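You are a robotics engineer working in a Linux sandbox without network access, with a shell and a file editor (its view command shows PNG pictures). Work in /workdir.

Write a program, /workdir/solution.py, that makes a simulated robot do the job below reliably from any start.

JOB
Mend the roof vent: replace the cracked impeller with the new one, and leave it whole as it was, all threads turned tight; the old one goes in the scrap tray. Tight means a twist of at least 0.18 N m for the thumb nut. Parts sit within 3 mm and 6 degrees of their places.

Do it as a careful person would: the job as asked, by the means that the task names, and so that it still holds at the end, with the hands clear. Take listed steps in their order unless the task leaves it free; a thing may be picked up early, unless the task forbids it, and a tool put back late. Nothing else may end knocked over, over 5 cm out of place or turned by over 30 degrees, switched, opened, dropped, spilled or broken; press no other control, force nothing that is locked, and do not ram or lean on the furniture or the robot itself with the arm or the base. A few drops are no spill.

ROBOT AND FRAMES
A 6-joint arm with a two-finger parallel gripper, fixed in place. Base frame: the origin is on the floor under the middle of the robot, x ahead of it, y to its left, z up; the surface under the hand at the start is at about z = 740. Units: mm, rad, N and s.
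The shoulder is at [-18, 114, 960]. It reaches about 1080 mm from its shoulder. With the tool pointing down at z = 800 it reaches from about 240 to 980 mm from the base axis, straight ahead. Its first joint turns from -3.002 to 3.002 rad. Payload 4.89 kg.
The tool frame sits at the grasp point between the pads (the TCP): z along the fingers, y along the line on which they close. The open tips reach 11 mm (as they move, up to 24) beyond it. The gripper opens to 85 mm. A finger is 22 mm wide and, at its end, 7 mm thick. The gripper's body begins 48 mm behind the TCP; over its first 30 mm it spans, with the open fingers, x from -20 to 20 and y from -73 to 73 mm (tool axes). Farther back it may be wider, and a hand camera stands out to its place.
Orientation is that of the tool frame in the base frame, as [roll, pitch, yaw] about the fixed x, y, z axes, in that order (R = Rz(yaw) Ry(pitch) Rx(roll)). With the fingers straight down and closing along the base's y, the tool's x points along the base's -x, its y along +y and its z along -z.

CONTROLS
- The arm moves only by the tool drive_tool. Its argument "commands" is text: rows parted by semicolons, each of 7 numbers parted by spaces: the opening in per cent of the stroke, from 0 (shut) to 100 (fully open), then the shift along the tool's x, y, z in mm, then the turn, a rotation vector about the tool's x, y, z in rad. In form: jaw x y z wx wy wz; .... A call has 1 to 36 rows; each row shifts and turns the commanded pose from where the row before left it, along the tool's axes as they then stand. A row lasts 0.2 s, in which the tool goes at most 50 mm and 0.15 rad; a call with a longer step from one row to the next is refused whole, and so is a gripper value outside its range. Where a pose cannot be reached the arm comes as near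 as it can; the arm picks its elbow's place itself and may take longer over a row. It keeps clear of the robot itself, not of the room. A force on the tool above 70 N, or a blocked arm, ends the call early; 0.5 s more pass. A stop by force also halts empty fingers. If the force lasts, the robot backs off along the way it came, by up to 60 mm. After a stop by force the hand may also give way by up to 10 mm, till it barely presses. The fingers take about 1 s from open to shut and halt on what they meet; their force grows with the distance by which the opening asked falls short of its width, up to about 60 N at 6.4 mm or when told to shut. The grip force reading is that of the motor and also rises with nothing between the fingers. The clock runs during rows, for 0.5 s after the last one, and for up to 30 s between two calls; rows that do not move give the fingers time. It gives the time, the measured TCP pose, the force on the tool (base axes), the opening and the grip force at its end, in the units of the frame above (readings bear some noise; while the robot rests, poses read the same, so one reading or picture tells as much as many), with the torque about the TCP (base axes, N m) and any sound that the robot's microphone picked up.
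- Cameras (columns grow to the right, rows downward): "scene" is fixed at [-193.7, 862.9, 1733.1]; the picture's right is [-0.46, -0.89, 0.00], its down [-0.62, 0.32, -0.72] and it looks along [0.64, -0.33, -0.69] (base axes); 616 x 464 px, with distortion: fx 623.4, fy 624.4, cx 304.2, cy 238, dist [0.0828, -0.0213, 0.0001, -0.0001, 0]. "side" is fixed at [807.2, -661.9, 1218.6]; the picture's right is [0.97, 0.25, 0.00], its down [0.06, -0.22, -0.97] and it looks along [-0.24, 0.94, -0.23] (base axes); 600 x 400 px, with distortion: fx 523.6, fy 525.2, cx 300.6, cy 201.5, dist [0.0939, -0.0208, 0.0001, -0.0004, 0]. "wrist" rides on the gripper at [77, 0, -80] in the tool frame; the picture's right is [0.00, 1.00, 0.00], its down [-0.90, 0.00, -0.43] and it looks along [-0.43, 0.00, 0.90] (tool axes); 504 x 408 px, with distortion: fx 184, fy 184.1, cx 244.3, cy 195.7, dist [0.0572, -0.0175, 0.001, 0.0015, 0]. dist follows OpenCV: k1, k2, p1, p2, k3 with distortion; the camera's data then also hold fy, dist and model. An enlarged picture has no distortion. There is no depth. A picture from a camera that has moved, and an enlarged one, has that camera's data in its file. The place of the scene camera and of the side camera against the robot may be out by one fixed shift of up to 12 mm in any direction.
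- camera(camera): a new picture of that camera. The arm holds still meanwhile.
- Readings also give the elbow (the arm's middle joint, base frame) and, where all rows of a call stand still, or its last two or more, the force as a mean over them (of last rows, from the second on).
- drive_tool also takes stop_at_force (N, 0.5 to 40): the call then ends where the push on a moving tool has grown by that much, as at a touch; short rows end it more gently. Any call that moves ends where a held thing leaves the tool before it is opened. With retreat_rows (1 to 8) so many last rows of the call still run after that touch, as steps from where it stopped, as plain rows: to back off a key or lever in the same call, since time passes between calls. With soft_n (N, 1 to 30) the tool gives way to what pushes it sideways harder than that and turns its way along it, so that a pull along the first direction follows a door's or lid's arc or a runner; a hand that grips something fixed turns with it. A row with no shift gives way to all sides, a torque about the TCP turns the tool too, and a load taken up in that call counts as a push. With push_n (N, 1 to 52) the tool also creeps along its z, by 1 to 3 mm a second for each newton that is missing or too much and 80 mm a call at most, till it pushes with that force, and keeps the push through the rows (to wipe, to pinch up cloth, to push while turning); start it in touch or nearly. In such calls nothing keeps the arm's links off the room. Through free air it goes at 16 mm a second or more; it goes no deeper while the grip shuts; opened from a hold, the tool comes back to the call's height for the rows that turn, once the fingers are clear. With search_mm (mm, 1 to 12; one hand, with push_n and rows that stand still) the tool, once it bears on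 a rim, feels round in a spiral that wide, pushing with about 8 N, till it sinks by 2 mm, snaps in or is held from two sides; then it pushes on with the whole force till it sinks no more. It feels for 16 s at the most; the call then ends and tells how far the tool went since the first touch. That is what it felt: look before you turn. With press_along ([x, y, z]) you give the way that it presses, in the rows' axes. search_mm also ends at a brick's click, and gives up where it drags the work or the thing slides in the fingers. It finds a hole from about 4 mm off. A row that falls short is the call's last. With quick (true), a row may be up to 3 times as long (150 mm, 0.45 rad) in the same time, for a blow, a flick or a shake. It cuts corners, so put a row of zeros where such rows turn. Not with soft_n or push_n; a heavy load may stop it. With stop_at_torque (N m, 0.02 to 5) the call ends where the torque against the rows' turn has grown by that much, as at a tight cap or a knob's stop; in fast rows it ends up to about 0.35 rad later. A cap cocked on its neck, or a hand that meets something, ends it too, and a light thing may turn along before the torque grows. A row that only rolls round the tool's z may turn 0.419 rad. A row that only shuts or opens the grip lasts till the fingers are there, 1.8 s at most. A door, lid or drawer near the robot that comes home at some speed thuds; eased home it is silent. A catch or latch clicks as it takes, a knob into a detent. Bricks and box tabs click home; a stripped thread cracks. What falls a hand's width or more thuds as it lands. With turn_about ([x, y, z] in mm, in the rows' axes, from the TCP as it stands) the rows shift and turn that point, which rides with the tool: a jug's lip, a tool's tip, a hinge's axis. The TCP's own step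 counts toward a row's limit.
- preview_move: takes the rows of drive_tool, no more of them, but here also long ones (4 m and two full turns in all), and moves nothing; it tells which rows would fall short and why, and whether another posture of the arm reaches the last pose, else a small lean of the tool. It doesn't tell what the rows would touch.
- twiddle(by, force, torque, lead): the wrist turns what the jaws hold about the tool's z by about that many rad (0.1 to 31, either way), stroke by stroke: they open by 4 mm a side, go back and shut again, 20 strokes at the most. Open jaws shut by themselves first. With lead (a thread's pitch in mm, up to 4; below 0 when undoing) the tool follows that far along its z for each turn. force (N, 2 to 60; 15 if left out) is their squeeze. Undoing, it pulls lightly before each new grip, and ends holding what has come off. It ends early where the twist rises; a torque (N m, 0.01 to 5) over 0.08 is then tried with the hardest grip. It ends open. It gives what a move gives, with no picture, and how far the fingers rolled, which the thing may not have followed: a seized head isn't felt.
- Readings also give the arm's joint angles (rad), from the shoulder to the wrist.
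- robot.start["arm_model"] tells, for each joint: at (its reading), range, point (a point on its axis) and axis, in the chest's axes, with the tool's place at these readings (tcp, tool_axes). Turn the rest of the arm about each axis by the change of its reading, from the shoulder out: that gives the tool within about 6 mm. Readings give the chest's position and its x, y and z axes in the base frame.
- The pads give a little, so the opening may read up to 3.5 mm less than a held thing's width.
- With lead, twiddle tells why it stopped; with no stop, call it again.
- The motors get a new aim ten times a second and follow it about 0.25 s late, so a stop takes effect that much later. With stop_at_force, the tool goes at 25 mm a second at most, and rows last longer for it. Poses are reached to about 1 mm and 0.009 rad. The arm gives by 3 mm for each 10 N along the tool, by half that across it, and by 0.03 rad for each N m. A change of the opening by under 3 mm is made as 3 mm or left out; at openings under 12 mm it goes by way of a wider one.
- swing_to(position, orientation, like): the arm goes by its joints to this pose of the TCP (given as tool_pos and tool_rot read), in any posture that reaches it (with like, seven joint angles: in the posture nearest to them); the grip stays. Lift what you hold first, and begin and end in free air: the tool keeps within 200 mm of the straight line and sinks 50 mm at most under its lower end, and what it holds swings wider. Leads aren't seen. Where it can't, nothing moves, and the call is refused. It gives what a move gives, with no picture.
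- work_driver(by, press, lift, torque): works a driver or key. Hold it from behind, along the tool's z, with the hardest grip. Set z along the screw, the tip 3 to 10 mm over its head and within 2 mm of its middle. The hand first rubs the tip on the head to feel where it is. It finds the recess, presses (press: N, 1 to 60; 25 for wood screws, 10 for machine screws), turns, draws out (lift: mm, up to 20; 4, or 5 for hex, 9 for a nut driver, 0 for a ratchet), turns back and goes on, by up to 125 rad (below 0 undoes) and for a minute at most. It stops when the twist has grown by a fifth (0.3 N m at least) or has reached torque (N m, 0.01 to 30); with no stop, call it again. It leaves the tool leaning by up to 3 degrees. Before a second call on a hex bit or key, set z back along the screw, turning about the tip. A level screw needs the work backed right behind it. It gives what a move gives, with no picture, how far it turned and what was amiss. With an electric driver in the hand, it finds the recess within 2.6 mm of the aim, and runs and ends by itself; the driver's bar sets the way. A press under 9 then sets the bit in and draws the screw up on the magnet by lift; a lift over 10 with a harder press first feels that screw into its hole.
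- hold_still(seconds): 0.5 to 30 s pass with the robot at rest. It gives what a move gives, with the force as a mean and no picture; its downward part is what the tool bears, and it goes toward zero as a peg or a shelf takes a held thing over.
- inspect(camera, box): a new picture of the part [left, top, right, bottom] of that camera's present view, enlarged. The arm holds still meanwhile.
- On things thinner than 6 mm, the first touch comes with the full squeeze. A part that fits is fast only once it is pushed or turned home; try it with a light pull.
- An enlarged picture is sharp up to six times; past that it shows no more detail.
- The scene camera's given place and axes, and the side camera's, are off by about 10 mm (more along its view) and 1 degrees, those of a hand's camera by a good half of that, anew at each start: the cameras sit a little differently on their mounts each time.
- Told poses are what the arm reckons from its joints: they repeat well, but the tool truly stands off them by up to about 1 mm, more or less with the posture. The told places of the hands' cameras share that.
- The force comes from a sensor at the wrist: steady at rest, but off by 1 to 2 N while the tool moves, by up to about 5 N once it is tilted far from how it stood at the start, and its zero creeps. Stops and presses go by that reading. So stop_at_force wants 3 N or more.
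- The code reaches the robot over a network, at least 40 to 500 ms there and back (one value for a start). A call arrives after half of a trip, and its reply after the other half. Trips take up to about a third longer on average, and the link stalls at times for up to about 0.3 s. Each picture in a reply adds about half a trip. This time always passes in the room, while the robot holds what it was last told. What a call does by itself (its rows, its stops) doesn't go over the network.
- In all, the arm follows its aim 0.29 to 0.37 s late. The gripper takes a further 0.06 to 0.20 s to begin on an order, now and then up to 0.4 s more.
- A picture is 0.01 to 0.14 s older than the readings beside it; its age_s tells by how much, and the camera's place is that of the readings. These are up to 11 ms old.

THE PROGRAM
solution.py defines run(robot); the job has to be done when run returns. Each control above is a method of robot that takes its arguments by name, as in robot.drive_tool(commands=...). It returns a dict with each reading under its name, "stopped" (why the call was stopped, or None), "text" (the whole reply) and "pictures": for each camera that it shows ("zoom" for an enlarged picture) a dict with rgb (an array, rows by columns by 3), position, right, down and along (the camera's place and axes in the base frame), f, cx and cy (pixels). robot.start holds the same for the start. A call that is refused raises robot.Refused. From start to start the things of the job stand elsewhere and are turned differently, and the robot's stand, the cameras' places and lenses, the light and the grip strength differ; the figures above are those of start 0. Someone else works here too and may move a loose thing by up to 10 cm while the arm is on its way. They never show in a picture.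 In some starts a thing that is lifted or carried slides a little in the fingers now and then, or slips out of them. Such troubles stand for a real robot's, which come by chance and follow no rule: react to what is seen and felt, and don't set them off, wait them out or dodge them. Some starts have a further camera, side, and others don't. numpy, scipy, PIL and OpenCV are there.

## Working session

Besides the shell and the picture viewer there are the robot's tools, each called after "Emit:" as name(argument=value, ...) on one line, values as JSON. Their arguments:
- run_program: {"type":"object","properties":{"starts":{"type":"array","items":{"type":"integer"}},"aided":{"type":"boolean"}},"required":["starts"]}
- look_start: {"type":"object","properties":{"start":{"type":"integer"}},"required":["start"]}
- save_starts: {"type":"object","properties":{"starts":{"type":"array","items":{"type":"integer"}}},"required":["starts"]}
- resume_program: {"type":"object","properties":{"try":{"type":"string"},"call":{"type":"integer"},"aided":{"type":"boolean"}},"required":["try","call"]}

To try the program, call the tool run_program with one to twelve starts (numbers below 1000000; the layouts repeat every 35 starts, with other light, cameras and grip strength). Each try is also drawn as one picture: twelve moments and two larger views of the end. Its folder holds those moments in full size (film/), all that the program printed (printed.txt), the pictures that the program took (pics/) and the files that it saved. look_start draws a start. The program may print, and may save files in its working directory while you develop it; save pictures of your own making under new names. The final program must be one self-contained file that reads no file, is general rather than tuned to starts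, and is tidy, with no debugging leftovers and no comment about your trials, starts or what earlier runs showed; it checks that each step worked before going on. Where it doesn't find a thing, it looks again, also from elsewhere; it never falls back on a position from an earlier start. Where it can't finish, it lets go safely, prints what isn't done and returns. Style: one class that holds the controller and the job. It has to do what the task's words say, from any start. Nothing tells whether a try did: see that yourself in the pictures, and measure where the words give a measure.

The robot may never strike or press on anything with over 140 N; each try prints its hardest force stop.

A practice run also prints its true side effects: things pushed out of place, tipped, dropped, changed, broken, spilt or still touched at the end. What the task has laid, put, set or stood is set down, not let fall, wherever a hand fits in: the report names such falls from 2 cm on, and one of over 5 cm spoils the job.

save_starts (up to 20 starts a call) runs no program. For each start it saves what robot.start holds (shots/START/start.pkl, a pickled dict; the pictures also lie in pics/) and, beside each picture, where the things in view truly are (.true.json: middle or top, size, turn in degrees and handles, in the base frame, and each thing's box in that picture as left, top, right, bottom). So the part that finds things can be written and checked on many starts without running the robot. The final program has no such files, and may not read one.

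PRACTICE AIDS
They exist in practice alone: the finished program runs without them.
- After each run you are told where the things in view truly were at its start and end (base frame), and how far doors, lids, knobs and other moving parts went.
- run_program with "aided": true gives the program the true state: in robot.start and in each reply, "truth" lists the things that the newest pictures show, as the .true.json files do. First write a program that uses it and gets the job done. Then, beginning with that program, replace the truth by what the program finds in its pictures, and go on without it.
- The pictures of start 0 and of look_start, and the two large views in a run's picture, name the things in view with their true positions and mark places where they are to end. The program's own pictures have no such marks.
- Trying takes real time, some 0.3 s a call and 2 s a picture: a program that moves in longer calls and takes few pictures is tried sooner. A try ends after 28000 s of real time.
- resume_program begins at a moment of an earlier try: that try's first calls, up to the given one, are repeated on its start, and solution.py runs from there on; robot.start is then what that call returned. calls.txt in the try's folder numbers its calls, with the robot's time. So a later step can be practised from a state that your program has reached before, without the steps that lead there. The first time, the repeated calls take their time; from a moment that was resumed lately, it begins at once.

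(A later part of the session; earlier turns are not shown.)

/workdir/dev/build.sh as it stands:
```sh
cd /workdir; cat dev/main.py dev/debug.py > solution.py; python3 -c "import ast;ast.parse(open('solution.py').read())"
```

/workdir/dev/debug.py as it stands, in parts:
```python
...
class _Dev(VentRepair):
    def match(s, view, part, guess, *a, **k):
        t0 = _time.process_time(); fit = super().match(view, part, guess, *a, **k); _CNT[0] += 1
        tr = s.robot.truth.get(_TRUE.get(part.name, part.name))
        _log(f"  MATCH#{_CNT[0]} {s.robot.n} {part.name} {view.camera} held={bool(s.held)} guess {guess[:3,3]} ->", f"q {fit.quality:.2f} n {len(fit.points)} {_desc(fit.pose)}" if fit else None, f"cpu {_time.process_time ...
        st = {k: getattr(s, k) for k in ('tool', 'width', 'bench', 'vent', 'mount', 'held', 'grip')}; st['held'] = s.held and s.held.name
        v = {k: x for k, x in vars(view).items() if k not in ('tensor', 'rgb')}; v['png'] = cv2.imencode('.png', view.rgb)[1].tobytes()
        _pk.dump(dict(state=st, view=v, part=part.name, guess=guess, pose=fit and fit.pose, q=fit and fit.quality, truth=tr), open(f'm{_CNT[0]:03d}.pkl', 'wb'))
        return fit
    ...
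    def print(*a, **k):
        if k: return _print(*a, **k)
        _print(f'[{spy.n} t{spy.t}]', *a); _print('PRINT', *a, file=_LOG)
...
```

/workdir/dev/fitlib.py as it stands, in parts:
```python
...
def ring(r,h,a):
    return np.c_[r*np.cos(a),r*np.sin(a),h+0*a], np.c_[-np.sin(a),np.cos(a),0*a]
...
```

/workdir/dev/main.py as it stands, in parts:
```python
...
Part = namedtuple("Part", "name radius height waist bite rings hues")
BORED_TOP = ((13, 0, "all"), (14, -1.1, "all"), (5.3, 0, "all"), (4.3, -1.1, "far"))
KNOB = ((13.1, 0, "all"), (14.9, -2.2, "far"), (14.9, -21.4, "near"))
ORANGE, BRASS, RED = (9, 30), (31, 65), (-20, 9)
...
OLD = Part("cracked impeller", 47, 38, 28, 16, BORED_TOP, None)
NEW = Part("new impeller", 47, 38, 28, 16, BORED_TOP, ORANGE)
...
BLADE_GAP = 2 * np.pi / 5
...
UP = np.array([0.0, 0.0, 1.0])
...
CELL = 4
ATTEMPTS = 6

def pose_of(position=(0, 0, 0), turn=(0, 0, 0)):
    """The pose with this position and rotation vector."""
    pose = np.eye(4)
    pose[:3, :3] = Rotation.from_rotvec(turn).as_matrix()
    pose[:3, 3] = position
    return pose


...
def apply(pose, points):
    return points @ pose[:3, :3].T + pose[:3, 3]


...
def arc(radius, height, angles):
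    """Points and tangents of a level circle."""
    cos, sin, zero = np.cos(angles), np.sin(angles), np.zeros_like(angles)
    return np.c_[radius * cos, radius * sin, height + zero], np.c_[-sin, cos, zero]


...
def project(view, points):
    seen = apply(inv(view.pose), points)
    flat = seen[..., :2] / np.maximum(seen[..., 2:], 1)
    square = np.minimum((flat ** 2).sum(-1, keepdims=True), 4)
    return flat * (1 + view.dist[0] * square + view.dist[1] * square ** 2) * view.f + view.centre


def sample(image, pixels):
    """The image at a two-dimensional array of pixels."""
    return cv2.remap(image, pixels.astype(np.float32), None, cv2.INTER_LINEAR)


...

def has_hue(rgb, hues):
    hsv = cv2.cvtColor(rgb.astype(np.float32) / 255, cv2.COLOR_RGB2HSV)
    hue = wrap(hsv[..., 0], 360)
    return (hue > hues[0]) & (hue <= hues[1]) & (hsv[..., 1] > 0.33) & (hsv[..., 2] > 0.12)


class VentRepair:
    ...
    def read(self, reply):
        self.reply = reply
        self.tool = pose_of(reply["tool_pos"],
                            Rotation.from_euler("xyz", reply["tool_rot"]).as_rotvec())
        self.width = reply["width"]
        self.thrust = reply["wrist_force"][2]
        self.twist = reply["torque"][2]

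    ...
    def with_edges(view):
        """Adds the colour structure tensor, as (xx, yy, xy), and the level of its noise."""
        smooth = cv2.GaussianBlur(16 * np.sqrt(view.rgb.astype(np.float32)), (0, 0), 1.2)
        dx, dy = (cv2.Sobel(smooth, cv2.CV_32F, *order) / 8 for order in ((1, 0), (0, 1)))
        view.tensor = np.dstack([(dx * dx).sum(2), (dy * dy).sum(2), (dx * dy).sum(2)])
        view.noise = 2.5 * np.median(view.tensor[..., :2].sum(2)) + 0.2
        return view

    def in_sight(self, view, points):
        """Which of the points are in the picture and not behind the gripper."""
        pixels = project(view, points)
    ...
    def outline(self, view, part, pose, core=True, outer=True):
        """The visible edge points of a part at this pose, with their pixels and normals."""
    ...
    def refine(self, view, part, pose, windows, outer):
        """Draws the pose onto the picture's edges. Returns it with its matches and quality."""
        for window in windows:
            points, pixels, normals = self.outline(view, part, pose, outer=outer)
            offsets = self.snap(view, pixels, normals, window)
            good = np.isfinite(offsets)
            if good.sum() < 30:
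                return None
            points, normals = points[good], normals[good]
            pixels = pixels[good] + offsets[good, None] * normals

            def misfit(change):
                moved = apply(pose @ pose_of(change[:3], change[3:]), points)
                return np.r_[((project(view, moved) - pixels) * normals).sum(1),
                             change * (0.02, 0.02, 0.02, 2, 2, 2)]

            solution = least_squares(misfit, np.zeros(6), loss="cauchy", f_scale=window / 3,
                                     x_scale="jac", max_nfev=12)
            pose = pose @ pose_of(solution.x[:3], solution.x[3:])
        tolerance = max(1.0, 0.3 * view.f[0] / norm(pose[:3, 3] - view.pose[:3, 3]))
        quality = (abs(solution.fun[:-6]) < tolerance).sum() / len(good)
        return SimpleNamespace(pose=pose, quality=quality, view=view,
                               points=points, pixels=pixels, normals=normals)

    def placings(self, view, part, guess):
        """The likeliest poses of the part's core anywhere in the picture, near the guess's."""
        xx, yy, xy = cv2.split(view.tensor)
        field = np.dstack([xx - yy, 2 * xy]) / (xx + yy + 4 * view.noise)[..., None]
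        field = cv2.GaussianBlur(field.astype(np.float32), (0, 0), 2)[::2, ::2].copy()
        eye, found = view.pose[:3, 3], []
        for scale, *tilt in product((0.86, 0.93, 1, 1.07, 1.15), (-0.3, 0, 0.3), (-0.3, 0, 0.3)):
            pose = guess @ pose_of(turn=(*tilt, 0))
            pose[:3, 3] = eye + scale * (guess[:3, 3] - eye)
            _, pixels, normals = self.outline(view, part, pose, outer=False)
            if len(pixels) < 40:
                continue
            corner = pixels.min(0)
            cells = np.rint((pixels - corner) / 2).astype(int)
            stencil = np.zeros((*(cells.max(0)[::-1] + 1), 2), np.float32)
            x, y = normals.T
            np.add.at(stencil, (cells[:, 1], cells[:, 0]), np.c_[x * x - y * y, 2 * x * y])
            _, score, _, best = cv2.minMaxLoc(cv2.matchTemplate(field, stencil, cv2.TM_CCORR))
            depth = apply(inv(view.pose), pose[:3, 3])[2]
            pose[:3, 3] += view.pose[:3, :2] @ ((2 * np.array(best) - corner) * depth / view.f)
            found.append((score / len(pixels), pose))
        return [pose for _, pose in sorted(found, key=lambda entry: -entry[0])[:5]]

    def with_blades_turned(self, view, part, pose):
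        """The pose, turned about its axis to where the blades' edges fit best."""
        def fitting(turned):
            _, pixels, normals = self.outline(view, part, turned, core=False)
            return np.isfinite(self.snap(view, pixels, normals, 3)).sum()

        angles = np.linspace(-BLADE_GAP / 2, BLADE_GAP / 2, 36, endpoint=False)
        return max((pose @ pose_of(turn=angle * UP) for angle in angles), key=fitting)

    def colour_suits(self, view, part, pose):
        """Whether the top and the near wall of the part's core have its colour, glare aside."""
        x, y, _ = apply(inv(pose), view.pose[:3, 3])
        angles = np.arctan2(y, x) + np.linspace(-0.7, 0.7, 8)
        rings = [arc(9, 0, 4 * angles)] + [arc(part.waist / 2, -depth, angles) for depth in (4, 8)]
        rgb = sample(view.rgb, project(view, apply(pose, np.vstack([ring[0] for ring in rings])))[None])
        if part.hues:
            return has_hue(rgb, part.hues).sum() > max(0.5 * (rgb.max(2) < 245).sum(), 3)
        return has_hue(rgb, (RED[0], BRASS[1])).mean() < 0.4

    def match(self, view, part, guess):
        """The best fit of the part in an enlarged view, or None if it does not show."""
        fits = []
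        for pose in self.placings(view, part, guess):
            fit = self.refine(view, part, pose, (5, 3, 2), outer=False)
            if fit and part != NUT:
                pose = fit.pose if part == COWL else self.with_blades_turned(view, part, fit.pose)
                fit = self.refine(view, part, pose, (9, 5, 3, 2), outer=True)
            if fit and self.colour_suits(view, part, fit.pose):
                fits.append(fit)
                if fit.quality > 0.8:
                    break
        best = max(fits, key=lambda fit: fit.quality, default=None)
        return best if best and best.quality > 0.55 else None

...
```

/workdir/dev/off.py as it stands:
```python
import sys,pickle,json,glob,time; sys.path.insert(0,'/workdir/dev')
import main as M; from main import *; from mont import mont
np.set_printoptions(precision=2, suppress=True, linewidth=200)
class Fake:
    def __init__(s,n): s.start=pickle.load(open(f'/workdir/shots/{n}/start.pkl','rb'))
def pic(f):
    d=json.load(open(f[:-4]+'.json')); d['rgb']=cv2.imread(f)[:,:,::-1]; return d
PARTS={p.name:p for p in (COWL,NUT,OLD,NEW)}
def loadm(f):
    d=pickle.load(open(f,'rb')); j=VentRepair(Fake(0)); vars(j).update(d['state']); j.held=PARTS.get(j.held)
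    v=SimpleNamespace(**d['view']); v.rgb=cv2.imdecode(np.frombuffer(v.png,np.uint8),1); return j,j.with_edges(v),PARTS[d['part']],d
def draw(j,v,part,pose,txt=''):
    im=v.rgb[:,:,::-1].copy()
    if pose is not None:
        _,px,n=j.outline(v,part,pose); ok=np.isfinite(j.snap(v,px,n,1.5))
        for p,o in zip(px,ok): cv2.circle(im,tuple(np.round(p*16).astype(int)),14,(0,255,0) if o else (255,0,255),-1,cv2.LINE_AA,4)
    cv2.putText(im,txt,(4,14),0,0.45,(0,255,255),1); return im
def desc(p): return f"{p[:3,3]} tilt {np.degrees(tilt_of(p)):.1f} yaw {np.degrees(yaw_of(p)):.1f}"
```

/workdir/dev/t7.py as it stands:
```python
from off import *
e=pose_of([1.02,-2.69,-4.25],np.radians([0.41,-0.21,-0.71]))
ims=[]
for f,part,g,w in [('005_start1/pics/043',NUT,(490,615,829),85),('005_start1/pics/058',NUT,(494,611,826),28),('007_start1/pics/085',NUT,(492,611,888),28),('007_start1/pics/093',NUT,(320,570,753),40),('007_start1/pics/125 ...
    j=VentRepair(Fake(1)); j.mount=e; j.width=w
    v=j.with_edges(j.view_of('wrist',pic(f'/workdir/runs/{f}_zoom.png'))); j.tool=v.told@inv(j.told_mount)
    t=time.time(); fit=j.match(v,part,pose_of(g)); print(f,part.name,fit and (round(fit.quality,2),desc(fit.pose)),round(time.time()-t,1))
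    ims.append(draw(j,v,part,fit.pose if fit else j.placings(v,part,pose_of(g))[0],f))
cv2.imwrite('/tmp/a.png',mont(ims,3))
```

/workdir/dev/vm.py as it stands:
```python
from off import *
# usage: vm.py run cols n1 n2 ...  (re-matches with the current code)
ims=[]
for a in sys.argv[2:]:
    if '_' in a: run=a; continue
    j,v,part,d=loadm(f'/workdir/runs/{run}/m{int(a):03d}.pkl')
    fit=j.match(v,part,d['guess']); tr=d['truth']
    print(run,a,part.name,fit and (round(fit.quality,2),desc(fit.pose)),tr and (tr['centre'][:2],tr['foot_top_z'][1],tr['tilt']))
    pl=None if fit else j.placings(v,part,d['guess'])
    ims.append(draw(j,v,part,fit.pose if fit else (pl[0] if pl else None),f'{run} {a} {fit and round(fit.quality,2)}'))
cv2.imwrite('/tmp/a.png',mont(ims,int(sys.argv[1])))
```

View /tmp/a.png

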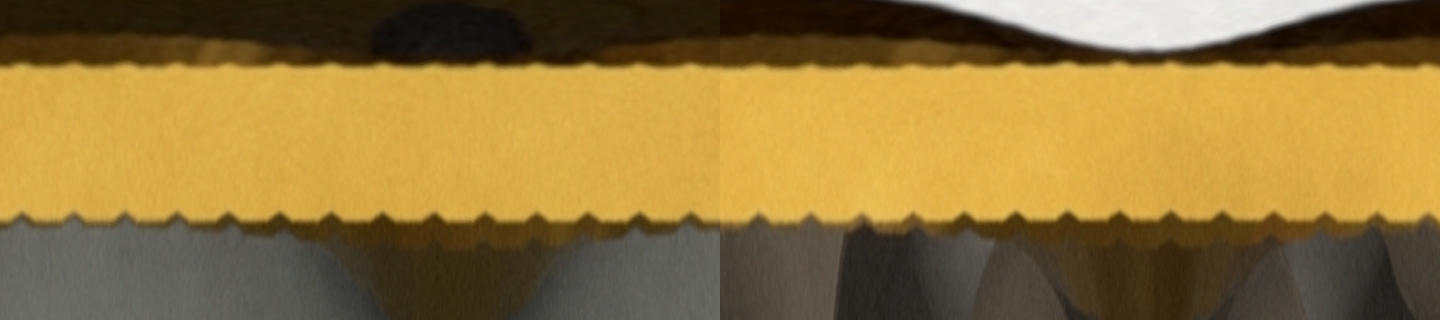

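```bash
cd /workdir; python3 - <<'EOF'
s=open('dev/main.py').read()
s=s.replace('''BORED_TOP = ((13, 0, "all"), (14, -1.1, "all"), (5.3, 0, "all"), (4.3, -1.1, "far"))''','''BORED_TOP = ((13, 0, "all"), (14, -1.1, "near"), (5.3, 0, "all"), (4.3, -1.1, "far"))''')
a=s.index('    def with_blades_turned'); b=s.index('    def colour_suits')
s=s[:a]+'''    def with_blades_placed(self, view, part, pose):
        """The pose, turned and tilted about the hub's top to where the blades' edges fit best."""
        def fitting(turned):
            _, pixels, normals = self.outline(view, part, turned, core=False)
            x, y = normals.T
            field = sample(view.field, pixels[None])[0] if len(pixels) else np.zeros((0, 2))
            return (field * np.c_[x * x - y * y, 2 * x * y]).sum()

        tilts = np.linspace(-0.16, 0.16, 5)
        yaws = np.linspace(-BLADE_GAP / 2, BLADE_GAP / 2, 18, endpoint=False)
        return max((pose @ pose_of(turn=(x, y, 0)) @ pose_of(turn=yaw * UP)
                    for x, y, yaw in product(tilts, tilts, yaws)), key=fitting)

'''+s[b:]
s=s.replace('''        view.noise = 2.5 * np.median(view.tensor[..., :2].sum(2)) + 0.2
''','''        view.noise = 2.5 * np.median(view.tensor[..., :2].sum(2)) + 0.2
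        xx, yy, xy = cv2.split(view.tensor)
        field = np.dstack([xx - yy, 2 * xy]) / (xx + yy + 4 * view.noise)[..., None]
        view.field = cv2.GaussianBlur(field.astype(np.float32), (0, 0), 2)
''')
s=s.replace('''        xx, yy, xy = cv2.split(view.tensor)
        field = np.dstack([xx - yy, 2 * xy]) / (xx + yy + 4 * view.noise)[..., None]
        field = cv2.GaussianBlur(field.astype(np.float32), (0, 0), 2)[::2, ::2].copy()
        eye, found''','''        field = view.field[::2, ::2].copy()
        eye, found''')
s=s.replace('self.with_blades_turned(','self.with_blades_placed(')
s=s.replace('tolerance = max(1.0, 0.3 *','tolerance = max(1.4, 0.3 *')
open('dev/main.py','w').write(s)
s=open('dev/debug.py').read()
s=s.replace("('tensor', 'rgb')","('tensor', 'rgb', 'field')")
open('dev/debug.py','w').write(s)
EOF
cd dev; time python3 vm.py 3 014_start0 13 14 15 16 17 18; python3 t7.py
```

```text
014_start0 13 thumb nut (np.float64(0.58), '[600.04 578.67 820.57] tilt 9.3 yaw 17.1') ([598.0, 576.0], 827.0, 0)
014_start0 14 thumb nut (np.float64(0.76), '[468.03 676.14 801.22] tilt 0.5 yaw 135.2') ([469.0, 677.0], 800.0, 0)
014_start0 15 thumb nut (np.float64(0.88), '[469.85 676.66 756.85] tilt 0.3 yaw -171.6') ([471.0, 678.0], 753.0, 0)
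014_start0 16 cracked impeller (np.float64(0.74), '[596.95 576.03 815.14] tilt 0.2 yaw 26.9') ([598.0, 575.0], 814.0, 0)
014_start0 17 cracked impeller (np.float64(0.84), '[725.53 431.95 862.37] tilt 0.2 yaw 13.3') ([727.0, 431.0], 862.0, 0)
014_start0 18 cracked impeller None ([726.0, 431.0], 782.0, 0)
005_start1/pics/043 thumb nut (np.float64(0.92), '[492.53 612.77 825.17] tilt 0.6 yaw 0.5') 0.2
005_start1/pics/058 thumb nut (np.float64(0.89), '[490.63 610.37 829.42] tilt 0.5 yaw 15.1') 0.2
007_start1/pics/085 thumb nut (np.float64(0.73), '[491.34 610.83 890.88] tilt 0.4 yaw 33.4') 0.3
007_start1/pics/093 thumb nut (np.float64(0.83), '[323.74 571.91 748.61] tilt 3.9 yaw 3.2') 0.2
007_start1/pics/125 cracked impeller (np.float64(0.88), '[491.94 612.2  891.59] tilt 0.4 yaw -45.0') 0.5
007_start1/pics/133 cracked impeller (np.float64(0.73), '[620.02 470.88 781.28] tilt 0.2 yaw -39.2') 1.8
008_start1/pics/147 new impeller (np.float64(0.92), '[357.44 740.21 777.69] tilt 0.2 yaw 17.7') 0.5
008_start1/pics/153 new impeller (np.float64(0.93), '[491.1  612.64 876.43] tilt 0.2 yaw 17.1') 0.5
004_start1/pics/003 cowl (np.float64(0.93), '[491.98 612.04 872.84] tilt 0.1 yaw 8.6') 0.4
real	0m5.613s
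user	0m5.701s
sys	0m0.074s
```

```bash
cd /workdir; python3 - <<'EOF'
s=open('dev/main.py').read()
s=s.replace('''        for window in windows:
            points, pixels, normals = self.outline(view, part, pose, outer=outer)''','''        free = np.array([1, 1, outer and part in (OLD, NEW)])  # a round outline tells no yaw
        for window in windows:
            points, pixels, normals = self.outline(view, part, pose, outer=outer)''')
s=s.replace("moved = apply(pose @ pose_of(change[:3], change[3:]), points)","moved = apply(pose @ pose_of(change[:3], change[3:] * free), points)")
s=s.replace("pose = pose @ pose_of(solution.x[:3], solution.x[3:])","pose = pose @ pose_of(solution.x[:3], solution.x[3:] * free)")
open('dev/main.py','w').write(s)
EOF
cd dev; python3 t7.py; time python3 vm.py 3 014_start0 13 14 15 16 17 18; 
```

```text
005_start1/pics/043 thumb nut (np.float64(0.91), '[492.28 612.53 826.01] tilt 0.6 yaw -0.1') 0.2
005_start1/pics/058 thumb nut (np.float64(0.9), '[492.32 612.03 826.64] tilt 0.1 yaw -0.0') 0.2
007_start1/pics/085 thumb nut (np.float64(0.87), '[493.24 612.67 887.75] tilt 0.5 yaw -0.0') 0.2
007_start1/pics/093 thumb nut (np.float64(0.89), '[322.27 570.44 752.71] tilt 0.5 yaw -0.0') 0.2
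007_start1/pics/125 cracked impeller (np.float64(0.88), '[491.94 612.2  891.59] tilt 0.4 yaw 27.0') 0.5
007_start1/pics/133 cracked impeller (np.float64(0.72), '[620.03 470.88 781.28] tilt 0.2 yaw 32.8') 1.8
008_start1/pics/147 new impeller (np.float64(0.93), '[357.44 740.22 777.69] tilt 0.2 yaw 17.7') 0.5
008_start1/pics/153 new impeller (np.float64(0.93), '[491.1  612.64 876.43] tilt 0.2 yaw 17.1') 0.5
004_start1/pics/003 cowl (np.float64(0.93), '[491.98 612.02 872.82] tilt 0.0 yaw 0.0') 0.2
014_start0 13 thumb nut (np.float64(0.94), '[597.18 576.44 827.39] tilt 0.1 yaw 0.0') ([598.0, 576.0], 827.0, 0)
014_start0 14 thumb nut (np.float64(0.87), '[468.84 676.94 799.81] tilt 0.2 yaw 166.8') ([469.0, 677.0], 800.0, 0)
014_start0 15 thumb nut (np.float64(0.9), '[471.13 677.95 753.54] tilt 0.4 yaw 166.4') ([471.0, 678.0], 753.0, 0)
014_start0 16 cracked impeller (np.float64(0.74), '[596.96 576.03 815.14] tilt 0.2 yaw 26.8') ([598.0, 575.0], 814.0, 0)
014_start0 17 cracked impeller (np.float64(0.84), '[725.53 431.95 862.37] tilt 0.2 yaw 13.3') ([727.0, 431.0], 862.0, 0)
014_start0 18 cracked impeller None ([726.0, 431.0], 782.0, 0)
real	0m5.525s
user	0m5.641s
sys	0m0.056s
```

View /tmp/a.png

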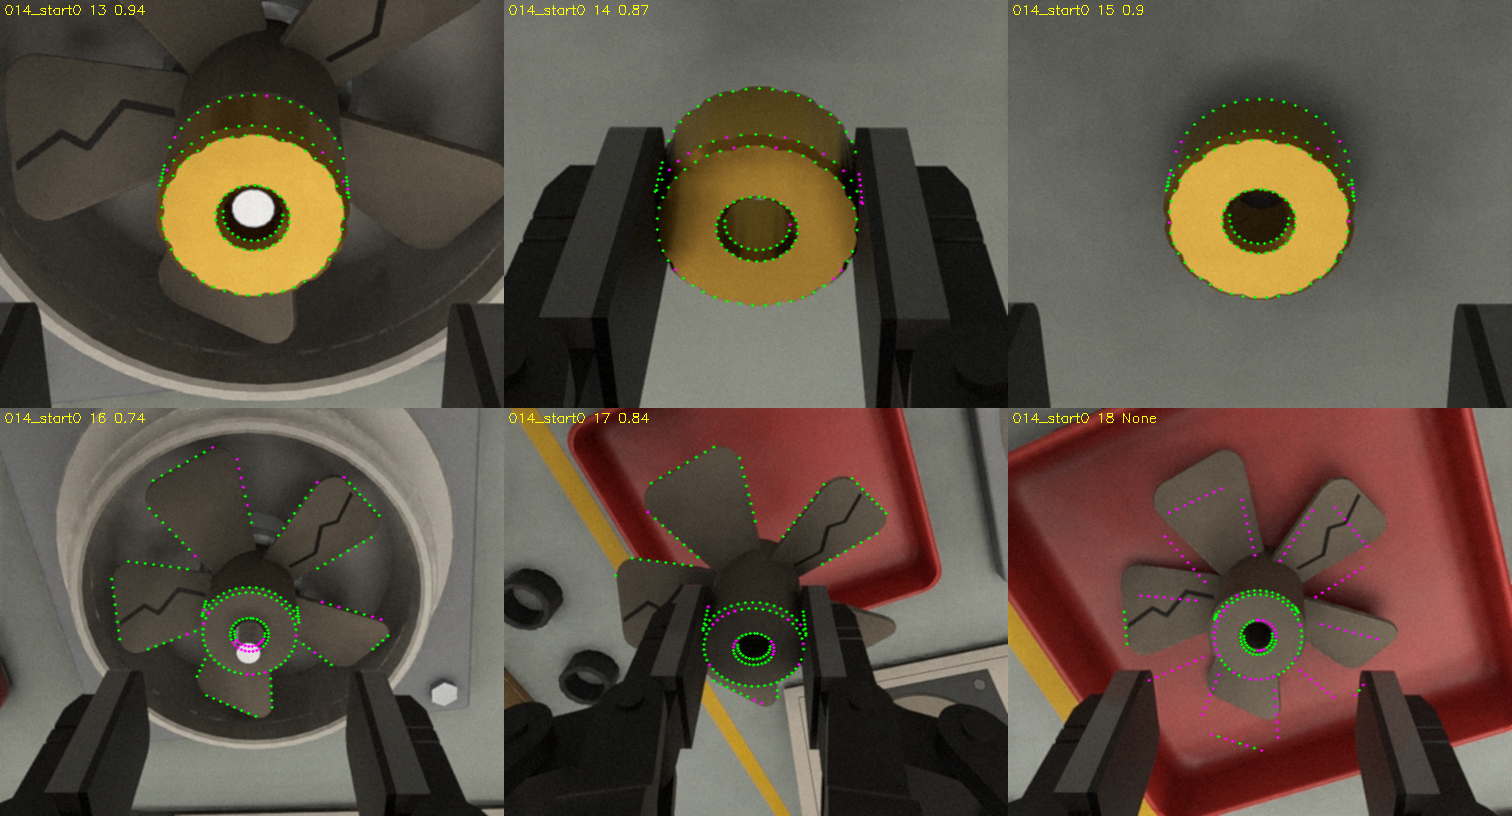

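```bash
cd /workdir/dev; cat > t9.py <<'EOF'
from off import *
for m in (13,14,15,16,17,18,10,11):
    j,v,part,d=loadm(f'/workdir/runs/014_start0/m{m:03d}.pkl')
    j.colour_suits=lambda *a:True
    fit=j.match(v,part,d['guess']); pose=fit.pose
    x, y, _ = apply(inv(pose), v.pose[:3, 3])
    angles = np.arctan2(y, x) + np.linspace(-0.7, 0.7, 8)
    rings = [arc(9, 0, 4 * angles)] + [arc(part.waist / 2, -depth, angles) for depth in (4, 8)]
    rgb = sample(v.rgb, project(v, apply(pose, np.vstack([ring[0] for ring in rings])))[None])
    hsv = cv2.cvtColor(rgb.astype(np.float32) / 255, cv2.COLOR_RGB2HSV)[0].reshape(3,8,3)
    print(m,part.name,round(fit.quality,2),desc(pose),np.median(hsv,1).ravel())
EOF
python3 t9.py
```

```text
13 thumb nut 0.94 [597.18 576.44 827.39] tilt 0.1 yaw 0.0 [41.58  0.67  0.88 37.32  0.65  0.25 36.79  0.63  0.24]
14 thumb nut 0.87 [468.84 676.94 799.81] tilt 0.2 yaw 166.8 [38.99  0.71  0.59 42.48  0.64  0.34 41.67  0.65  0.32]
15 thumb nut 0.9 [471.13 677.95 753.54] tilt 0.4 yaw 166.4 [41.29  0.67  0.86 40.89  0.63  0.21 41.26  0.6   0.22]
16 cracked impeller 0.74 [596.96 576.03 815.14] tilt 0.2 yaw 26.8 [35.37  0.23  0.33 33.51  0.33  0.16 39.29  0.29  0.15]
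17 cracked impeller 0.84 [725.53 431.95 862.37] tilt 0.2 yaw 13.3 [34.29  0.21  0.18 39.09  0.3   0.16 35.    0.29  0.16]
18 cracked impeller 0.82 [725.66 432.17 782.11] tilt 0.2 yaw 13.5 [35.    0.23  0.41 24.29  0.39  0.21 23.17  0.4   0.21]
10 cowl 0.96 [597.26 576.25 873.79] tilt 0.1 yaw 0.0 [36.    0.06  0.29 48.    0.11  0.18 38.75  0.12  0.18]
11 cowl 0.86 [538.48 316.1  870.14] tilt 0.6 yaw -16.8 [17.5   0.08  0.15 52.5   0.12  0.12 52.5   0.1   0.11]
```

```bash
cd /workdir; python3 - <<'EOF'
s=open('dev/main.py').read()
s=s.replace('def has_hue(rgb, hues):','def has_hue(rgb, hues, saturation=0.33):').replace('(hsv[..., 1] > 0.33)','(hsv[..., 1] > saturation)')
s=s.replace('has_hue(rgb, (RED[0], BRASS[1])).mean() < 0.4','has_hue(rgb, (RED[0], BRASS[1]), 0.5).mean() < 0.5')
s=s.replace('ATTEMPTS = 6','ATTEMPTS = 2')
open('dev/main.py','w').write(s)
EOF
sh dev/build.sh
```

```text
(no output)
```

Emit:
run_program(starts=[1,2,3,4], aided=true)

```text
start 1: the program ran to its end; ended at 881 s after 434 calls; force stops 0; side effects: none; picture: runs/015_start1/film.png
truly, at the start (base frame, mm): new impeller middle [357.0, 739.0, 759.0], turned -54.0 degrees; vent cowl middle [491.0, 612.0, 831.0], turned -45.0 degrees; cracked impeller middle [492.0, 611.0, 795.0], turned -45.0 degrees; scrap top [619.0, 470.0, 744.0], turned -45.0 degrees
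truly, at the end (base frame, mm): new impeller middle [491.0, 613.0, 795.0], turned 94.0 degrees; vent cowl middle [491.0, 612.0, 831.0], turned -45.0 degrees; cracked impeller middle [620.0, 466.0, 763.0], turned -56.0 degrees; scrap top [619.0, 470.0, 744.0], turned -45.0 degrees; scrap tray middle [619.0, 470.0, 755.0], turned -45.0 degrees; lock collar middle [686.0, 318.0, 748.0], turned -45.0 degrees
[400 t825.1] Setback: the arm did not get to its goal
[434 t880.9] done

start 2: the program ran to its end; ended at 950 s after 482 calls; force stops 0; side effects: none; picture: runs/015_start2/film.png
truly, at the start (base frame, mm): new impeller middle [538.0, 726.0, 759.0], turned 45.0 degrees; vent cowl middle [704.0, 612.0, 831.0], turned -45.0 degrees; cracked impeller middle [705.0, 611.0, 795.0], turned -45.0 degrees; scrap top [831.0, 470.0, 744.0], turned -45.0 degrees
truly, at the end (base frame, mm): new impeller middle [704.0, 613.0, 795.0], turned 106.0 degrees; vent cowl middle [704.0, 612.0, 831.0], turned -45.0 degrees; cracked impeller middle [832.0, 466.0, 763.0], turned -57.0 degrees; scrap top [831.0, 470.0, 744.0], turned -45.0 degrees; scrap tray middle [831.0, 470.0, 755.0], turned -45.0 degrees
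[33 t67.2] Setback: the cowl does not come off
[482 t950.4] done

start 3: the program crashed; ended at 681 s after 351 calls; force stops 0; side effects: none; picture: runs/015_start3/film.png
truly, at the start (base frame, mm): new impeller middle [410.0, 746.0, 759.0], turned 128.0 degrees; vent cowl middle [562.0, 683.0, 831.0], turned -45.0 degrees; cracked impeller middle [563.0, 682.0, 795.0], turned -45.0 degrees; scrap top [689.0, 541.0, 744.0], turned -45.0 degrees
truly, at the end (base frame, mm): new impeller middle [562.0, 684.0, 795.0], turned 99.0 degrees; thumb nut middle [562.0, 683.0, 821.0], turned 30.0 degrees; vent cowl middle [431.0, 495.0, 782.0], turned -49.0 degrees; cracked impeller middle [691.0, 538.0, 763.0], turned -59.0 degrees; scrap top [689.0, 541.0, 744.0], turned -45.0 degrees; scrap tray middle [689.0, 541.0, 755.0], turned -45.0 degrees; lock collar middle [756.0, 389.0, 748.0], turned -45.0 degrees; red valve middle [816.0, 335.0, 779.0], turned -45.0 degrees; lock collar middle [803.0, 436.0, 748.0], turned -45.0 degrees; yellow valve middle [854.0, 374.0, 779.0], turned -45.0 degrees; lock collar middle [850.0, 483.0, 748.0], turned -45.0 degrees; blue valve middle [892.0, 412.0, 779.0], turned -45.0 degrees; valve holder middle [877.0, 396.0, 751.0], turned -45.0 degrees; lock collar middle [896.0, 529.0, 748.0], turned -45.0 degrees; green valve middle [930.0, 450.0, 779.0], turned -45.0 degrees
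[297 t607.5] Setback: the thumb nut is nowhere to be seen
[351 t672.9] Setback: the thumb nut is nowhere to be seen
Traceback (most recent call last):
  File "solution.py", line 1102, in run
    _Dev(spy).mend()
    ~~~~~~~~~~~~~~^^
  File "solution.py", line 1046, in mend
    self.bring(NUT, self.screw_on, self.secured)
    ~~~~~~~~~~^^^^^^^^^^^^^^^^^^^^^^^^^^^^^^^^^^
  File "solution.py", line 1094, in bring
    _log('==== BRING', part.name, deliver.__name__, 'call', s.robot.n); return super().bring(part, deliver, *a)
                                                                               ~~~~~~~~~~~~~^^^^^^^^^^^^^^^^^^^
  File "solution.py", line 1036, in bring
    raise RuntimeError(f"the {part.name} did not get to its place")
RuntimeError: the thumb nut did not get to its place

start 4: the program crashed; ended at 366 s after 203 calls; force stops 0; side effects: none; picture: runs/015_start4/film.png
truly, at the start (base frame, mm): new impeller middle [558.0, 758.0, 759.0], turned 161.0 degrees; vent cowl middle [704.0, 612.0, 831.0], turned -45.0 degrees; cracked impeller middle [705.0, 611.0, 795.0], turned -45.0 degrees; scrap top [831.0, 470.0, 744.0], turned -45.0 degrees
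truly, at the end (base frame, mm): new impeller middle [702.0, 612.0, 795.0], turned 169.0 degrees; thumb nut middle [491.0, 655.0, 747.0], turned -34.0 degrees; vent cowl middle [556.0, 432.0, 782.0], turned -51.0 degrees; cracked impeller middle [832.0, 466.0, 763.0], turned -55.0 degrees; scrap top [831.0, 470.0, 744.0], turned -45.0 degrees; scrap tray middle [831.0, 470.0, 755.0], turned -45.0 degrees; leaflet middle [873.0, 864.0, 873.0], turned -41.0 degrees
[181 t334.6] Setback: the thumb nut slipped out of the fingers
[194 t353.8] Setback: the thumb nut slipped out of the fingers
Traceback (most recent call last):
  File "solution.py", line 1102, in run
    _Dev(spy).mend()
    ~~~~~~~~~~~~~~^^
  File "solution.py", line 1046, in mend
    self.bring(NUT, self.screw_on, self.secured)
    ~~~~~~~~~~^^^^^^^^^^^^^^^^^^^^^^^^^^^^^^^^^^
  File "solution.py", line 1094, in bring
    _log('==== BRING', part.name, deliver.__name__, 'call', s.robot.n); return super().bring(part, deliver, *a)
                                                                               ~~~~~~~~~~~~~^^^^^^^^^^^^^^^^^^^
  File "solution.py", line 1036, in bring
    raise RuntimeError(f"the {part.name} did not get to its place")
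RuntimeError: the thumb nut did not get to its place
```

```bash
cd /workdir; sed -n '/BRING new impeller/,$p' runs/015_start4/log.txt | cut -c1-260 | head -70
```

```text
==== BRING new impeller fit_impeller call 153
154 t281.4 let_go/rise/move [830.8, 466.8, 863.4] [3.138, 0.047, -2.745] F [-0.3, 0.3, -0.5] Tz 0.0 w 45.1
155 t282.4 bring/find/jaws [830.8, 466.8, 863.4] [3.138, 0.047, -2.745] F [-0.5, 0.2, -0.5] Tz 0.0 w 45.1
156 t285.5 lookouts/travel/move [638.2, 550.0, 979.9] [3.14, 0.0, -2.555] F [0.0, 0.1, -0.3] Tz 0.01 w 45.1
  MATCH#18 158 new impeller wrist held=False guess [581.6  793.08 778.1 ] -> q 0.89 n 218 [580.18 811.36 779.21] tilt 0.1 yaw 16.8 cpu 0.5 TRUE [578.0, 813.0] 778.0 tilt 0 yaw 161.0
159 t290.5 examine/travel/move [578.1, 808.4, 833.6] [-3.137, 0.25, -2.283] F [-0.6, -0.1, 0.0] Tz 0.01 w 45.1
  MATCH#19 160 new impeller wrist held=False guess [580.18 811.36 779.21] -> q 0.89 n 221 [579.19 812.3  777.86] tilt 0.2 yaw 16.5 cpu 0.6 TRUE [578.0, 813.0] 778.0 tilt 0 yaw 161.0
161 t292.8 take/grasp/move [577.5, 809.5, 811.5] [-3.137, 0.25, -2.283] F [-0.1, -0.1, -0.2] Tz 0.01 w 45.1
162 t295.5 take/grasp/feel [577.6, 809.4, 787.7] [-3.137, 0.25, -2.283] F [0.1, 0.2, 0.2] Tz 0.01 w 45.1
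163 t297.7 grasp/close_on/jaws [577.4, 809.5, 787.8] [3.14, 0.248, -2.285] F [0.1, 0.3, 0.4] Tz 0.01 w 27.6
164 t299.9 take/rise/move [577.4, 809.1, 887.2] [3.14, 0.248, -2.285] F [-0.5, 0.3, 0.0] Tz -0.03 w 27.6
165 t303.0 lower_onto_vent/travel/move [703.2, 608.4, 890.1] [3.14, 0.25, -2.108] F [-0.8, 0.3, 0.2] Tz -0.03 w 27.3
  MATCH#20 166 new impeller wrist held=True guess [704.48 611.48 880.17] -> q 0.87 n 166 [704.44 611.16 880.37] tilt 0.2 yaw 22.8 cpu 0.5 TRUE [703.0, 612.0] 881.0 tilt 0 yaw 167.0
  GRIP new impeller pos [-0.5   0.33 10.17] change [ 0.24 -0.13 -0.27] rot [0.71 0.18 3.8 ]
167 t305.1 fit_impeller/lower_onto_vent/move [703.2, 608.5, 876.6] [3.14, 0.25, -2.042] F [-0.7, 0.1, 0.0] Tz 0.0 w 27.3
168 t313.4 fit_impeller/lower_onto_vent/feel [702.4, 607.7, 824.1] [3.14, 0.251, -2.042] F [0.0, 0.7, 0.2] Tz 0.0 w 27.3 stopped in row 36: the force on the tool changed by as much as was asked; t
169 t314.8 fit_impeller/release/jaws [702.0, 606.9, 825.2] [3.14, 0.251, -2.042] F [-0.6, 0.3, -0.3] Tz -0.01 w 42.0
170 t316.5 let_go/rise/move [702.0, 607.0, 864.5] [3.14, 0.253, -2.042] F [-0.1, -0.1, -0.5] Tz -0.02 w 42.0
171 t318.1 bring/find/jaws [702.0, 607.0, 864.5] [3.14, 0.253, -2.042] F [0.0, 0.1, -0.3] Tz -0.02 w 45.1
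172 t320.8 examine/travel/move [703.0, 609.4, 867.2] [-3.138, 0.003, -2.529] F [-0.4, 0.6, 0.3] Tz 0.02 w 45.1
  MATCH#21 173 new impeller wrist held=False guess [703.46 610.54 814.37] -> q 0.83 n 205 [703.4  610.67 813.89] tilt 0.1 yaw 25.0 cpu 0.5 TRUE [702.0, 612.0] 814.0 tilt 0 yaw 169.0
==== BRING thumb nut screw_on call 173
174 t322.9 let_go/rise/move [703.1, 609.4, 867.3] [-3.138, 0.003, -2.529] F [-0.4, 0.3, 0.2] Tz 0.02 w 45.1
175 t323.9 bring/find/jaws [703.1, 609.4, 867.3] [-3.138, 0.003, -2.529] F [-0.1, 0.6, 0.2] Tz 0.01 w 45.1
176 t327.3 examine/travel/move [518.8, 647.1, 810.6] [3.138, 0.002, -2.362] F [0.0, 0.7, 0.4] Tz 0.02 w 45.1
  MATCH#22 177 thumb nut wrist held=False guess [519.21 646.97 753.08] -> q 0.92 n 139 [519.42 647.22 752.49] tilt 0.5 yaw 164.9 cpu 0.2 TRUE [519.0, 648.0] 753.0 tilt 0 yaw -30.0
178 t329.2 take/grasp/move [518.9, 647.3, 784.7] [3.138, 0.002, -2.362] F [0.0, 0.0, 0.4] Tz 0.01 w 45.1
179 t331.5 take/grasp/feel [518.8, 647.0, 766.2] [3.138, 0.002, -2.362] F [-0.4, 0.6, 0.1] Tz 0.01 w 45.1
180 t333.0 grasp/close_on/jaws [518.7, 647.0, 766.2] [3.14, 0.002, -2.362] F [-0.2, 0.6, 0.1] Tz 0.01 w 26.9
181 t334.6 take/rise/move [518.8, 646.8, 866.3] [3.138, 0.004, -2.362] F [-0.4, 0.0, -0.4] Tz 0.0 w 0.0 stopped in row 6: the held thing left the tool; the commanded pose is now t
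PRINT Setback: the thumb nut slipped out of the fingers
182 t336.1 let_go/rise/move [518.4, 646.4, 891.9] [3.138, 0.002, -2.362] F [-0.4, 0.2, -0.6] Tz -0.01 w 0.0
183 t337.8 bring/find/jaws [518.4, 646.4, 891.9] [3.138, 0.002, -2.362] F [-0.3, 0.2, -0.5] Tz -0.01 w 44.4
184 t339.4 examine/travel/move [520.0, 646.8, 910.7] [3.138, 0.002, -2.362] F [0.1, -0.1, -0.8] Tz -0.01 w 44.4
  MATCH#23 185 thumb nut wrist held=False guess [519.26 646.83 853.21] -> None cpu 0.2 TRUE [519.0, 649.0] 753.0 tilt 0 yaw -30.0
186 t342.5 lookouts/travel/move [638.3, 549.5, 980.2] [-3.138, 0.0, -2.55] F [-0.7, 0.3, -0.1] Tz 0.0 w 44.4
  MATCH#24 188 thumb nut wrist held=False guess [517.26 648.83 753.1 ] -> q 0.81 n 132 [519.27 650.15 751.81] tilt 1.1 yaw 0.0 cpu 0.2 TRUE [519.0, 649.0] 753.0 tilt 0 yaw -30.0
189 t346.5 examine/travel/move [519.2, 650.0, 809.2] [3.138, -0.002, -2.353] F [0.1, 0.4, 0.2] Tz 0.02 w 44.4
  MATCH#25 190 thumb nut wrist held=False guess [519.27 650.15 751.81] -> q 0.92 n 137 [518.76 648.8  752.84] tilt 0.4 yaw 0.0 cpu 0.2 TRUE [519.0, 649.0] 753.0 tilt 0 yaw -30.0
191 t348.4 take/grasp/move [518.2, 648.2, 784.5] [3.138, -0.002, -2.355] F [0.0, -0.1, 0.1] Tz 0.0 w 44.4
192 t350.7 take/grasp/feel [518.2, 649.1, 765.6] [3.138, -0.002, -2.353] F [-0.2, 0.1, 0.3] Tz 0.0 w 44.4
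193 t352.2 grasp/close_on/jaws [518.6, 648.8, 765.6] [-3.138, 0.001, -2.355] F [0.2, 0.3, 0.2] Tz 0.01 w 26.9
194 t353.8 take/rise/move [518.6, 649.0, 865.0] [-3.138, 0.002, -2.353] F [-0.3, 0.3, -0.7] Tz -0.01 w 0.0 stopped in row 6: the held thing left the tool; the commanded pose is now t
PRINT Setback: the thumb nut slipped out of the fingers
195 t355.3 let_go/rise/move [518.5, 648.7, 891.5] [-3.138, 0.0, -2.353] F [-0.2, 0.2, -0.2] Tz -0.01 w 0.0
196 t356.9 bring/find/jaws [518.5, 648.7, 891.4] [-3.138, 0.0, -2.353] F [-0.3, 0.1, -0.1] Tz -0.01 w 44.4
197 t358.4 examine/travel/move [518.4, 649.0, 910.4] [-3.138, 0.002, -2.355] F [0.0, 0.2, -0.2] Tz -0.01 w 44.4
  MATCH#26 198 thumb nut wrist held=False guess [518.66 648.91 852.5 ] -> None cpu 0.2 TRUE [491.0, 655.0] 753.0 tilt 0 yaw -34.0
199 t361.5 lookouts/travel/move [638.3, 548.8, 979.9] [3.139, 0.002, -2.548] F [-0.9, 0.9, 0.1] Tz 0.01 w 44.4
  MATCH#27 201 thumb nut wrist held=False guess [492.66 654.91 753.1 ] -> q 0.85 n 143 [491.36 655.85 752.26] tilt 0.2 yaw -0.0 cpu 0.2 TRUE [491.0, 655.0] 753.0 tilt 0 yaw -34.0
202 t365.7 examine/travel/move [491.6, 656.4, 809.8] [3.141, 0.0, -2.326] F [-0.1, -0.1, 0.2] Tz 0.03 w 44.4
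  MATCH#28 203 thumb nut wrist held=False guess [491.36 655.85 752.26] -> q 0.97 n 142 [491.46 655.07 752.58] tilt 0.4 yaw -0.0 cpu 0.2 TRUE [491.0, 655.0] 753.0 tilt 0 yaw -34.0
```

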